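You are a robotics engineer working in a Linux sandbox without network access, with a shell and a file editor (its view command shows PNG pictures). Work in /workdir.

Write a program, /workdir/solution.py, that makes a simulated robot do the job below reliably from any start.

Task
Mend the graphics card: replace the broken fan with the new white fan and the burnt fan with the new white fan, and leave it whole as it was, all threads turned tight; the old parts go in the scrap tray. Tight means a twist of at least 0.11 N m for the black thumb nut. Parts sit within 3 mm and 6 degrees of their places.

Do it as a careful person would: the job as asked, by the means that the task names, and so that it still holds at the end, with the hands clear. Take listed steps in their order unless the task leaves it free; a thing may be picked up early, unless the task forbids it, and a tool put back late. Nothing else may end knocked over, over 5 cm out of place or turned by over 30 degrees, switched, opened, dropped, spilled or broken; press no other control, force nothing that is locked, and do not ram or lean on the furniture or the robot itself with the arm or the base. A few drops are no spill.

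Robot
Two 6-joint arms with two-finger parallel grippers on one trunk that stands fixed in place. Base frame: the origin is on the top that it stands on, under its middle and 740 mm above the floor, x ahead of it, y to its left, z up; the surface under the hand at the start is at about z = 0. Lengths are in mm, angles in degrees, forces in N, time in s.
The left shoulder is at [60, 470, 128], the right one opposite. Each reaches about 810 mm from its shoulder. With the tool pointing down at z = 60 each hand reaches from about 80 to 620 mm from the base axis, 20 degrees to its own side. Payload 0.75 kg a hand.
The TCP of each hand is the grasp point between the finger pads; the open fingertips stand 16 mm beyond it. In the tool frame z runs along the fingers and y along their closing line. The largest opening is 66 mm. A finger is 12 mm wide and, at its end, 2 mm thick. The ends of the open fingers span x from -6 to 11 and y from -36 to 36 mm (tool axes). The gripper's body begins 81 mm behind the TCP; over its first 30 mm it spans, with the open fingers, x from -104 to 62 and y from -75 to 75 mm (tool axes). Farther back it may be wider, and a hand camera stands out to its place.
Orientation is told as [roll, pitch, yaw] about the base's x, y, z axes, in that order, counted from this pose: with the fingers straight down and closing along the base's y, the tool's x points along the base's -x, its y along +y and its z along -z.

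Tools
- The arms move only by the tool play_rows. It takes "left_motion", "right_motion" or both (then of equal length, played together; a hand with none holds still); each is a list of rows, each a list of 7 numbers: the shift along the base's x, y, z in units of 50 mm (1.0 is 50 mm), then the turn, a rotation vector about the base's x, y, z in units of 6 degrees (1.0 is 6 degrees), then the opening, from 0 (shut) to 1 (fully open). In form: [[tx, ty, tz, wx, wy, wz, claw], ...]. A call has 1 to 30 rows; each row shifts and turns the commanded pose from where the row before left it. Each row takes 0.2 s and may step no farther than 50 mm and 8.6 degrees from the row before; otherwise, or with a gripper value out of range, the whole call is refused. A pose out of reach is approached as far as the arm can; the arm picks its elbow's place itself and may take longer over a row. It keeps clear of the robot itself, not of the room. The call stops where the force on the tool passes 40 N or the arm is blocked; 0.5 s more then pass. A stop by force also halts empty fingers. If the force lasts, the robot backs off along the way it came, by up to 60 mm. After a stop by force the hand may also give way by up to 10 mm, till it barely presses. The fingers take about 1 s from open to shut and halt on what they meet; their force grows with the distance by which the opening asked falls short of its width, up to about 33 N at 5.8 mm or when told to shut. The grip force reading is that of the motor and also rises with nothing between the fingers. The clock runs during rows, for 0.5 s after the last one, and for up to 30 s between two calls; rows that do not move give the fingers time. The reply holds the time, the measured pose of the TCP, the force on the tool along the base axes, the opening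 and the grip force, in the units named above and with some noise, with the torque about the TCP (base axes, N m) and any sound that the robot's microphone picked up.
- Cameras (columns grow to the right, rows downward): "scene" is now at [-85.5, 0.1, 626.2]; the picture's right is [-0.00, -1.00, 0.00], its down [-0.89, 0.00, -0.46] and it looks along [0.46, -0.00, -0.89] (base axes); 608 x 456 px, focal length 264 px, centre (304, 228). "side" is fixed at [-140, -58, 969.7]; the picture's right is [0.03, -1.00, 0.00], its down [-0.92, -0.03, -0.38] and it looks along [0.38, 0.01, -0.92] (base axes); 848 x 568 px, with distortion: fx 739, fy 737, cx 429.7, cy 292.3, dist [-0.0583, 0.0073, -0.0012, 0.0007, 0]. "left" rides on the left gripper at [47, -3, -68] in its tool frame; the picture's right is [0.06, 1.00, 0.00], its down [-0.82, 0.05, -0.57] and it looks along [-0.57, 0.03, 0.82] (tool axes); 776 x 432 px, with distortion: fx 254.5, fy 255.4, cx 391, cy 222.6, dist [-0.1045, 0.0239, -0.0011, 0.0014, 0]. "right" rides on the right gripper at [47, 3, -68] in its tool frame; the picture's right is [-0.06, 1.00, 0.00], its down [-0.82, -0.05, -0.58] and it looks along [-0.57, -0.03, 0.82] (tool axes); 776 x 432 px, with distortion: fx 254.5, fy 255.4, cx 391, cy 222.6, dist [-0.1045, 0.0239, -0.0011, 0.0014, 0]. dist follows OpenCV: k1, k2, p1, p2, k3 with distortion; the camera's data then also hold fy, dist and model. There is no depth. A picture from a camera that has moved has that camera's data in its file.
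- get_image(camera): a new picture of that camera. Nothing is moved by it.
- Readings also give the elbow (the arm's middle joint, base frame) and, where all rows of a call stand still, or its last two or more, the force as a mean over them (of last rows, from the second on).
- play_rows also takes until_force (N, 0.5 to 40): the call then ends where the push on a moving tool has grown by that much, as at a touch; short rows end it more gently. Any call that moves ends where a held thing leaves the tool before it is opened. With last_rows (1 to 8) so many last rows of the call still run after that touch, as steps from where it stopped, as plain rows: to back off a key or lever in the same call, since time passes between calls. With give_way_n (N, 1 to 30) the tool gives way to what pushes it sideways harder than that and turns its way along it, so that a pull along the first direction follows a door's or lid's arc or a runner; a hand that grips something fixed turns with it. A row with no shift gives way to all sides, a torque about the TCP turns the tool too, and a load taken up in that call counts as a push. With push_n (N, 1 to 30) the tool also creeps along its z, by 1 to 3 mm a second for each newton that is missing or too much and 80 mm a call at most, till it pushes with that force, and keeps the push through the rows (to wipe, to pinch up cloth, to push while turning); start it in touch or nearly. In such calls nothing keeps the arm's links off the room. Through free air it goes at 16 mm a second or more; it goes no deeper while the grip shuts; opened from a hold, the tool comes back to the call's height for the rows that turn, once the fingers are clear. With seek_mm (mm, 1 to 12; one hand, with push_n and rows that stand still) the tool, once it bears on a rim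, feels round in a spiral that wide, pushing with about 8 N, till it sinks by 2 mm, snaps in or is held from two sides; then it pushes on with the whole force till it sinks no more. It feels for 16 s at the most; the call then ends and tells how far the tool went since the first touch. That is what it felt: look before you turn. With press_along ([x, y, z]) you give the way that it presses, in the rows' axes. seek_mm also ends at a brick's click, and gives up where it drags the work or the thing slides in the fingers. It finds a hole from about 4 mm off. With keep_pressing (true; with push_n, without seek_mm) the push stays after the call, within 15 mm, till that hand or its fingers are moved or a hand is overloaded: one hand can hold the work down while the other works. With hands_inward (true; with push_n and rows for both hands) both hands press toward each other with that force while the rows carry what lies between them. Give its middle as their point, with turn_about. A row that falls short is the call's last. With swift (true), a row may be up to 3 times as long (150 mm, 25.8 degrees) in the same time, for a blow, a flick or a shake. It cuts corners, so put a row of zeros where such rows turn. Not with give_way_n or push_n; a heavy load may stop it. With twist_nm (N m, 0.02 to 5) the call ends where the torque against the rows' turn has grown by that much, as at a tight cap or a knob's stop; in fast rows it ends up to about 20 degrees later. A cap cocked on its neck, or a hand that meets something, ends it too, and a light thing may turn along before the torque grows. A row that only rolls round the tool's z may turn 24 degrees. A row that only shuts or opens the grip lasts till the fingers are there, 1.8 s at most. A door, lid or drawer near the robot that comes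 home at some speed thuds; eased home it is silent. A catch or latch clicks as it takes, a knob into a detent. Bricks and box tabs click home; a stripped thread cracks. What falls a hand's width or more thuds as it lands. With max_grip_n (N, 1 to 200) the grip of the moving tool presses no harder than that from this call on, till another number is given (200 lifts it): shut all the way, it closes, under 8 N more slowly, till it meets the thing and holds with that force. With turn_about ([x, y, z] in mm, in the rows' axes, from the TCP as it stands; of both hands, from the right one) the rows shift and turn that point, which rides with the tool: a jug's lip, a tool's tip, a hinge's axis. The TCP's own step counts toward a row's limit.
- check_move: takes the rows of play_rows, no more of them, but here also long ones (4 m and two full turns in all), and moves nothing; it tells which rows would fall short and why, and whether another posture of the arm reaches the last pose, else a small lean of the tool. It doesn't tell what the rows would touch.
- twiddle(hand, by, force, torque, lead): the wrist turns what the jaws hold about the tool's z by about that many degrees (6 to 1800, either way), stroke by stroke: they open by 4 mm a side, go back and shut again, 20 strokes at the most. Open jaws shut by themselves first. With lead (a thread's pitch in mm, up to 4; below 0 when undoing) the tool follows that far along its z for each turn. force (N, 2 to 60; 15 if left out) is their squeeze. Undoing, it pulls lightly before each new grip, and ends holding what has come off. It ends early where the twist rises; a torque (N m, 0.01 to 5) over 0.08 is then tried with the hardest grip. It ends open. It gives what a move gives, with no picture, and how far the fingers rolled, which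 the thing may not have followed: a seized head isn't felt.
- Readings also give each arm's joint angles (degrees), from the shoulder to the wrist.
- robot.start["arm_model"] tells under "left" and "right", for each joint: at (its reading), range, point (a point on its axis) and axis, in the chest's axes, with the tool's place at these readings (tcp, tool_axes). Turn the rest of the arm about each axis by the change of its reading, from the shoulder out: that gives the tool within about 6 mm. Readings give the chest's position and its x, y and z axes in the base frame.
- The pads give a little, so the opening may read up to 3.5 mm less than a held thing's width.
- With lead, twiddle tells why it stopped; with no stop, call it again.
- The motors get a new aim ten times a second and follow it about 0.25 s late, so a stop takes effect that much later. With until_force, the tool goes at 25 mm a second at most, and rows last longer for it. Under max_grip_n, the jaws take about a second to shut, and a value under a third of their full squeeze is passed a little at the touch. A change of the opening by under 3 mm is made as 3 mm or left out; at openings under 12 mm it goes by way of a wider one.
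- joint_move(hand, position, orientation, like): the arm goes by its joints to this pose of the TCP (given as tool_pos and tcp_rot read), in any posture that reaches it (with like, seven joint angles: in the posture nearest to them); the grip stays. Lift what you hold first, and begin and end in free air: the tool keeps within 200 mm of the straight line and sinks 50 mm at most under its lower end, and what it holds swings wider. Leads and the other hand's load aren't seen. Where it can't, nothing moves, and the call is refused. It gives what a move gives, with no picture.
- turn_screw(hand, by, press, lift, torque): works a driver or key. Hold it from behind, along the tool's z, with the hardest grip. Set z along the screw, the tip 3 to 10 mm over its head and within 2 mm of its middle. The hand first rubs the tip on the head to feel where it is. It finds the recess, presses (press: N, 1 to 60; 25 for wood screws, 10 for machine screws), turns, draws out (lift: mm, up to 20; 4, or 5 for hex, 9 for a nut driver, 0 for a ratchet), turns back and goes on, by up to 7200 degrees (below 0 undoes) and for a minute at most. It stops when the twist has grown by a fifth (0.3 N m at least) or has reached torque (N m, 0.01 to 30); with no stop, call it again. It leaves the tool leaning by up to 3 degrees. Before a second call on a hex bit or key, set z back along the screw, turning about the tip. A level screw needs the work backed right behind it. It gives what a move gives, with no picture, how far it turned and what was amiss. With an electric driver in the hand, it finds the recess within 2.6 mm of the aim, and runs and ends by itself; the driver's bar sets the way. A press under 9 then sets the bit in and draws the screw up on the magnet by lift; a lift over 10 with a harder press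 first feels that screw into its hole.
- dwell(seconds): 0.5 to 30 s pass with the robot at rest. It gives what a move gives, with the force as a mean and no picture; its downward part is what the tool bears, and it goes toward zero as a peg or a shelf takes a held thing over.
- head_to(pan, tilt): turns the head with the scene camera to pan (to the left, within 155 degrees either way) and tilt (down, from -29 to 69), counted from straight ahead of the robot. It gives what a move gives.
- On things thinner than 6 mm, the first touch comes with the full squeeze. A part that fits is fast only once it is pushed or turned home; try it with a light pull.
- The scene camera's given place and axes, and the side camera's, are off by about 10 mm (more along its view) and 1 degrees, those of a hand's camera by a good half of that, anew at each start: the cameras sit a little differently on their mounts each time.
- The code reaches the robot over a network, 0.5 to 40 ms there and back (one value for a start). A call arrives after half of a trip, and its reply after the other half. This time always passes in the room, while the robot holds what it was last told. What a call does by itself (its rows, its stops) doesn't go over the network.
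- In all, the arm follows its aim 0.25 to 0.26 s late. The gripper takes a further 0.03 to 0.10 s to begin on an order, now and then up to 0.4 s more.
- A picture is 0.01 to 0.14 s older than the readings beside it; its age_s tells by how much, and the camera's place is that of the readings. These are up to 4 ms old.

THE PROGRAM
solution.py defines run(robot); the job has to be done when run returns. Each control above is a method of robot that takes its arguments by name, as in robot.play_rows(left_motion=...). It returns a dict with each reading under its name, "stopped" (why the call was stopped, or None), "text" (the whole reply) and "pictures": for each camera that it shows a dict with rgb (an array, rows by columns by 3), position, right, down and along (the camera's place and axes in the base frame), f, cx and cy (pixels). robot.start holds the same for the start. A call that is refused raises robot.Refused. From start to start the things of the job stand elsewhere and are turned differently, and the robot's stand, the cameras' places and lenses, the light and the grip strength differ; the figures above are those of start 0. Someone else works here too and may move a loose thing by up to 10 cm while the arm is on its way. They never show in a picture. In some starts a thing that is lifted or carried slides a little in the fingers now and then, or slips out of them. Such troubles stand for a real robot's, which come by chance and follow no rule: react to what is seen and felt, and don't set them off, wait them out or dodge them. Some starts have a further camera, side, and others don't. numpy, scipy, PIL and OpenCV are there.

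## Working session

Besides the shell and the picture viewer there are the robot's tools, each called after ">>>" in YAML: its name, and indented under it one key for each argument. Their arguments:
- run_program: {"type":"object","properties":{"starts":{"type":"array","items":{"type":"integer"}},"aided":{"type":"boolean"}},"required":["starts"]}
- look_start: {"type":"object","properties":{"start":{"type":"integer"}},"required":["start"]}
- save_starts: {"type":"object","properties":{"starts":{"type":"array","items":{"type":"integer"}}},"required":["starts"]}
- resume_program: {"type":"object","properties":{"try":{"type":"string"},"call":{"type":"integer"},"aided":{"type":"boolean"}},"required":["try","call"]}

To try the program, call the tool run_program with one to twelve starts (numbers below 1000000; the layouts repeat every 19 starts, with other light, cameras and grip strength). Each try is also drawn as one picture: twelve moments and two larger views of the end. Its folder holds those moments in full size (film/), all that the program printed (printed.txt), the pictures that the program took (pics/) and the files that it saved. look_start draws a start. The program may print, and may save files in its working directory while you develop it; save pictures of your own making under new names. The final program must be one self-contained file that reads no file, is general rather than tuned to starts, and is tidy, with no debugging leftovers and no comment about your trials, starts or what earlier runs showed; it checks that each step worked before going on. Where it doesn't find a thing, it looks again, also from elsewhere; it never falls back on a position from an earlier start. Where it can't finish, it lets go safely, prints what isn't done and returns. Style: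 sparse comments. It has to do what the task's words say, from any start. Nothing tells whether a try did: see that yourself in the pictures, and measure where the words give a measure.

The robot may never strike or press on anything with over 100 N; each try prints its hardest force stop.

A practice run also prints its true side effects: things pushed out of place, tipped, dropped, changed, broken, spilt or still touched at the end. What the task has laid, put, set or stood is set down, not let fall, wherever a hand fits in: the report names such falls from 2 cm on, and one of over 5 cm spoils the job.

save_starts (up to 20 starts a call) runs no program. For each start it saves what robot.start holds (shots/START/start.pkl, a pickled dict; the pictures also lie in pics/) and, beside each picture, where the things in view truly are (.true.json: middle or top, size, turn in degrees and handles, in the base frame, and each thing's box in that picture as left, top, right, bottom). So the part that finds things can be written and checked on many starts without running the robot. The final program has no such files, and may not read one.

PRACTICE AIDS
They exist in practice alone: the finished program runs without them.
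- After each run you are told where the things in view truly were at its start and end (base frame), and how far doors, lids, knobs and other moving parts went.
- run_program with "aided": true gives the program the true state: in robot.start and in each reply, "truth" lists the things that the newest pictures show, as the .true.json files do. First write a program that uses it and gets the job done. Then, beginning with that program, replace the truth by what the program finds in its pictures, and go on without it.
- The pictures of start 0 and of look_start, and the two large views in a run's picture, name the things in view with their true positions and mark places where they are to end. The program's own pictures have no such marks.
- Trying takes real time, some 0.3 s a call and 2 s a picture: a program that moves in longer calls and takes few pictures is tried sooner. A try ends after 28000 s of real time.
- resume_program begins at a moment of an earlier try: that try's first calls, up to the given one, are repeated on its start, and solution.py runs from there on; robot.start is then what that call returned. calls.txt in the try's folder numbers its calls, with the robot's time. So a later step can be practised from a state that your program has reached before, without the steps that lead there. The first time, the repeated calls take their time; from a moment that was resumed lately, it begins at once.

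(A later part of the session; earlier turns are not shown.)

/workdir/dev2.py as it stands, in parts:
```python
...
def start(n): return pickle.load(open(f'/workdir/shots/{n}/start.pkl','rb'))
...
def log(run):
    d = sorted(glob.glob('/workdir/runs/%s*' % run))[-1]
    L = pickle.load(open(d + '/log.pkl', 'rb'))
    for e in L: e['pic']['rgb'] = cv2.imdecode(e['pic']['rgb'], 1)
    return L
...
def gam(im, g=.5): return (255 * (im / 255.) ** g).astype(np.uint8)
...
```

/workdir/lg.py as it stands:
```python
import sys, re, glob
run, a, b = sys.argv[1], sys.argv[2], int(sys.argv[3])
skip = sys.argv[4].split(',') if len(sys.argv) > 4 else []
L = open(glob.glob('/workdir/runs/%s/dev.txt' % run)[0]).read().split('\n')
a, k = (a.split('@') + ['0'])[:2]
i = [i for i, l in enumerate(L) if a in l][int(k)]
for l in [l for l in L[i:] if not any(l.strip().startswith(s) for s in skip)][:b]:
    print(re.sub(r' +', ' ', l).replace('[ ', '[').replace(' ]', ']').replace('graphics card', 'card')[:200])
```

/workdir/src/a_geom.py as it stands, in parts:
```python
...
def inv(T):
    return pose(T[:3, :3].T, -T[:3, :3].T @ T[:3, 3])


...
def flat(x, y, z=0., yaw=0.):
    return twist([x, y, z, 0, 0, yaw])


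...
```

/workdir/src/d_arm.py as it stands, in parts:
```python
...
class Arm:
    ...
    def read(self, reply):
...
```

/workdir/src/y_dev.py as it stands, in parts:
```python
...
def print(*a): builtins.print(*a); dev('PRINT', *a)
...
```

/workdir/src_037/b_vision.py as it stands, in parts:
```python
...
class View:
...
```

View /workdir/v/a.png

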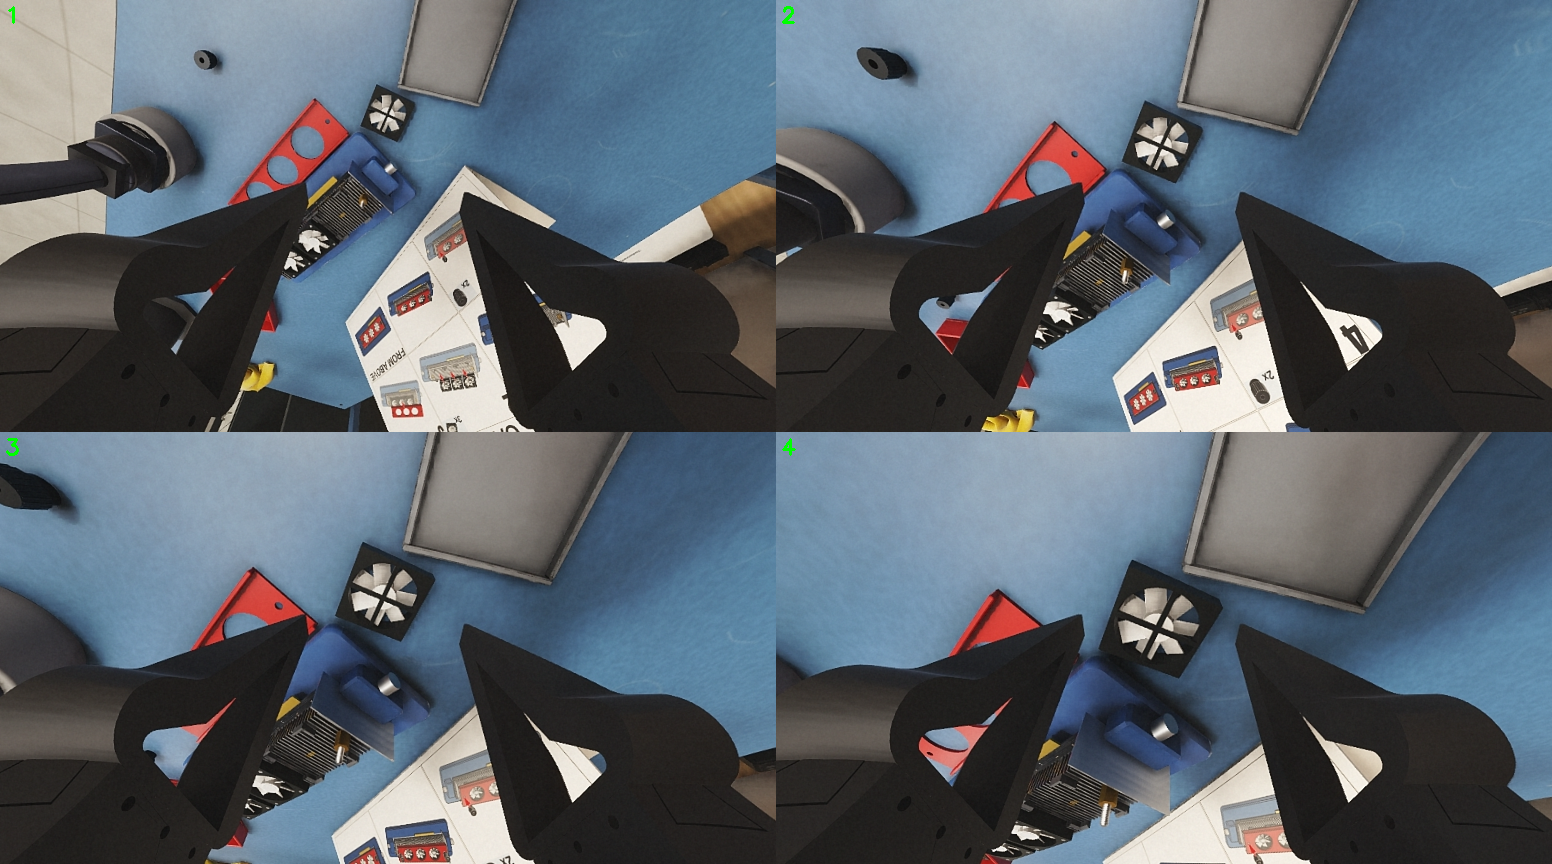

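```bash
cd /workdir && cat > t4.py <<'EOF'
exec(open('/workdir/dev2.py').read())
L = log('046'); C = flat(251.5, 28.5, 0, -100.8)
ims=[]
def ortho(e, X, z, w, h, s):
    v = View(e['pic']); cam = e['at'] @ e['M']
    x, y = np.meshgrid(np.arange(-w, w, 1/s), np.arange(h, -h, -1/s))
    rgb, _ = v.read(inv(cam) @ X, x, y, z); im = gam(rgb[..., ::-1].astype(np.uint8), .7).copy()
    for gx in range(-(w//10)*10, w, 10):
        for gy in range(-(h//10)*10, h, 10): cv2.circle(im, (int((gx+w)*s), int((h-gy)*s)), 2 if gx%50==0 and gy%50==0 else 1, (0,255,0), -1)
    return im
L2 = log('045'); e = L2[9]
a = ortho(L[1], C @ flat(-100,0), 10, 128, 100, 3); b = ortho(e, C, 10, 170, 100, 768/340)
b = cv2.resize(b, (768, b.shape[0])); b = np.vstack([b, np.zeros((a.shape[0]-b.shape[0],768,3),np.uint8)])
c = cv2.resize(gam(L[4]['pic']['rgb'][120:260,300:480,::-1],.6), (768,597), interpolation=cv2.INTER_CUBIC)
d = cv2.resize(gam(log('037_start13')[65]['pic']['rgb'][150:380,240:536,::-1],.7), (768,597), interpolation=cv2.INTER_CUBIC)
cv2.imwrite('v/a.png', np.vstack([np.hstack([a,b]), np.hstack([c,d])]))
EOF
python3 t4.py
```

```text
(no output)
```

View /workdir/v/a.png

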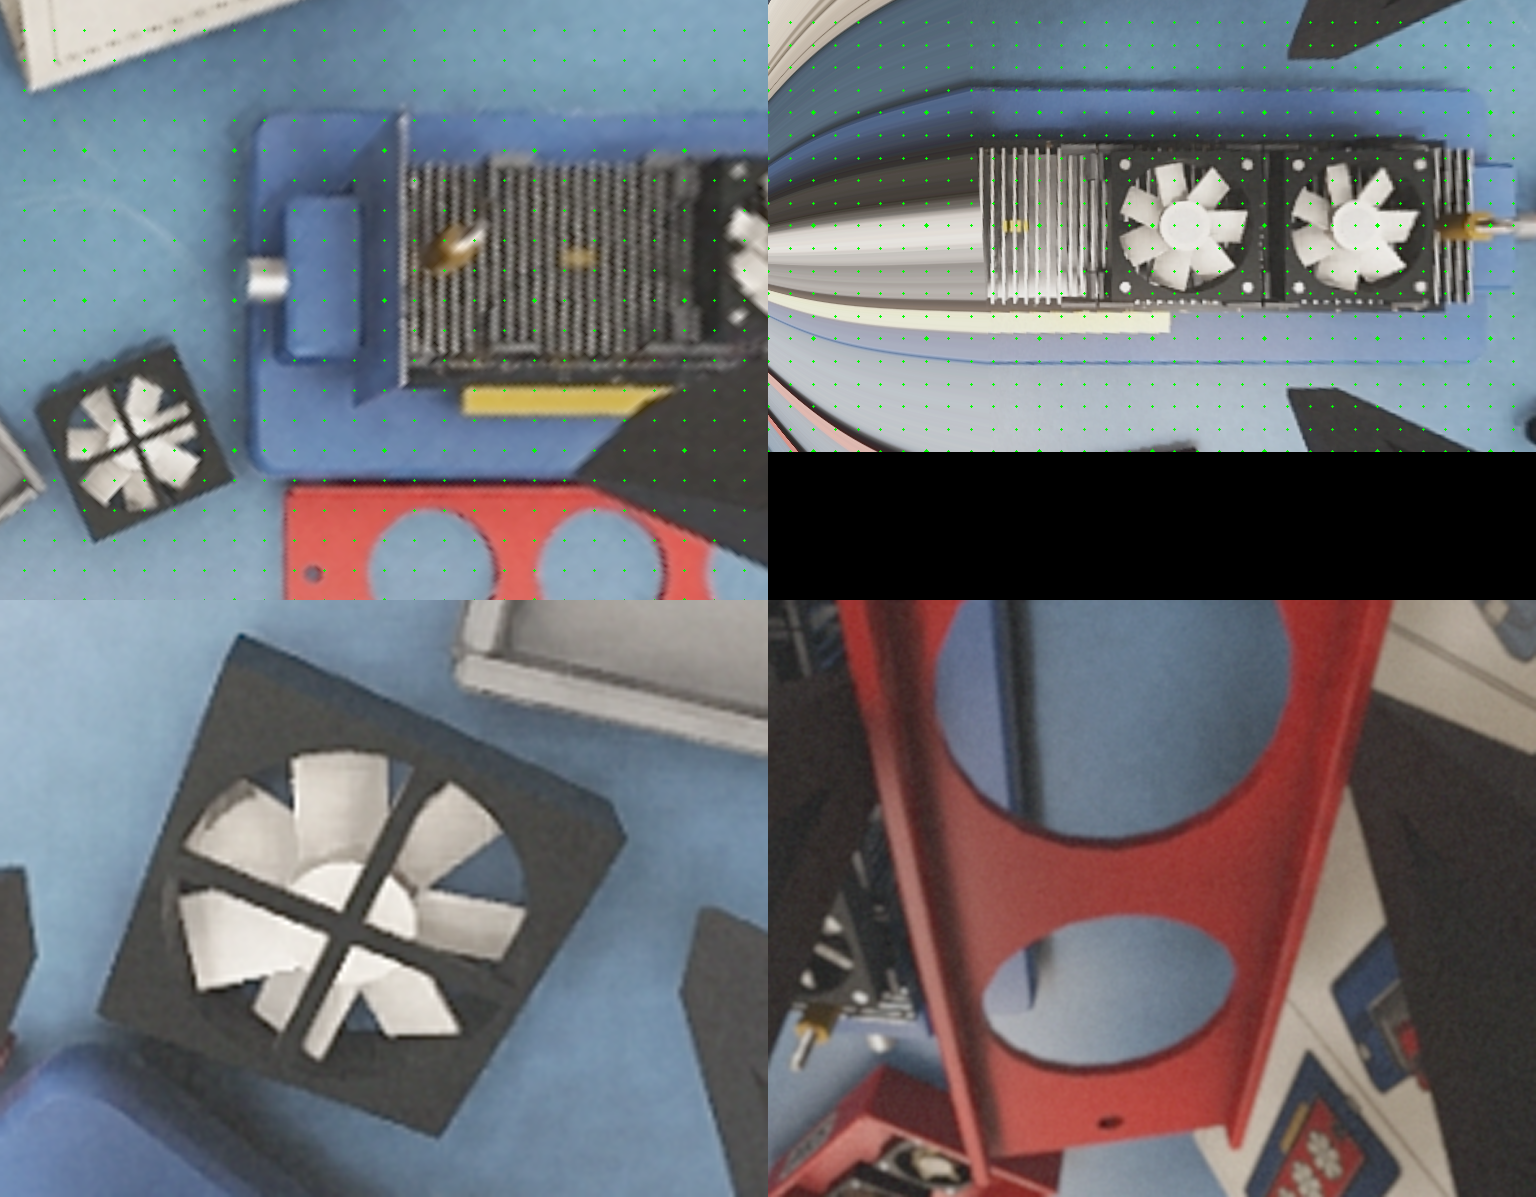

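```bash
cd /workdir && python3 -c "
exec(open('dev2.py').read())
print(start(0)['arm_model']['left']['range'])"; python3 lg.py 037_start13 'STEP fit_fan' 22 settle | cut -c1-170
```

```text
[[-175.0, 175.0], [-104.0, 70.0], [0.0, 0.0], [2.0, 178.0], [-175.0, 175.0], [-105.0, 126.0], [-175.0, 175.0]]
STEP fit_fan broken t 349.7
 call 247
 candidates new fan [(0.93, [192.0, 278.0]), (0.89, [180.0, 358.0]), (0.85, [200.0, 25.0]), (0.59, [220.0, -242.0]), (0.52, [-77.0, -380.0])]
 plan [(0, 'left', 90, 0), (40, 'left', 180, 0), (41, 'left', 0, 0)]
 look #31 left new fan [(0.94, [-20.0, -1.0, 0.0, -36.0]), (0.68, [5.0, 33.0, 0.0, -36.0])] [(40, 1.0, 0.4), (37, 0.93, 0.6)] off [0.2 0.5 0. -1.8 0.7 -0.2] T [194.1 371.
 plan [(87, 'left', 0, 0), (137, 'left', 90, 0), (231, 'left', 180, 0)]
 look #32 left new fan [(1.0, [-0.0, -1.0, 0.0, 0.0])] [(40, 1.0, 0.3)] off [0.2 0.5 0. -1.8 0.7 -0.2] T [193.1 371.7 3.8 -81.5 0.2]
 FELL SHORT [-0.05 -0.1 0.44 0.26 -1.47 -0.4]
PRINT fit_fan: it found no way there; nothing moved
STEP fit_fan broken t 363.0
 call 256
 candidates new fan [(0.91, [192.0, 278.0]), (0.85, [202.0, 27.0]), (0.81, [182.0, 358.0]), (0.59, [223.0, -242.0]), (0.47, [808.0, 108.0])]
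 plan [(0, 'left', 90, 0), (35, 'left', 180, 0), (36, 'left', 0, 0)]
 look #34 left new fan [(0.94, [-18.0, -3.0, 0.0, -36.0]), (0.66, [6.0, 31.0, 0.0, -36.0])] [(40, 1.0, 0.4), (37, 0.93, 0.6)] off [0.2 0.5 0. -1.8 0.8 -0.2] T [193.9 372.
 plan [(89, 'left', 0, 0), (138, 'left', 90, 0), (231, 'left', 180, 0)]
 look #35 left new fan [(1.0, [1.0, -1.0, 0.0, 0.0])] [(40, 1.0, 0.3)] off [0.2 0.5 0. -1.8 0.8 -0.2] T [193.2 371.7 3.8 -81.5 0.1]
 FELL SHORT [0.29 0.2 0.87 -0.17 -1.6 0.4]
PRINT fit_fan: it found no way there; nothing moved
STEP fit_fan broken t 376.7
 call 265
 candidates new fan [(0.94, [192.0, 275.0]), (0.9, [180.0, 355.0]), (0.8, [202.0, 25.0]), (0.61, [220.0, -248.0]), (0.53, [-77.0, -383.0])]
 plan [(0, 'left', 90, 0), (35, 'left', 180, 0), (35, 'left', 0, 0)]
```

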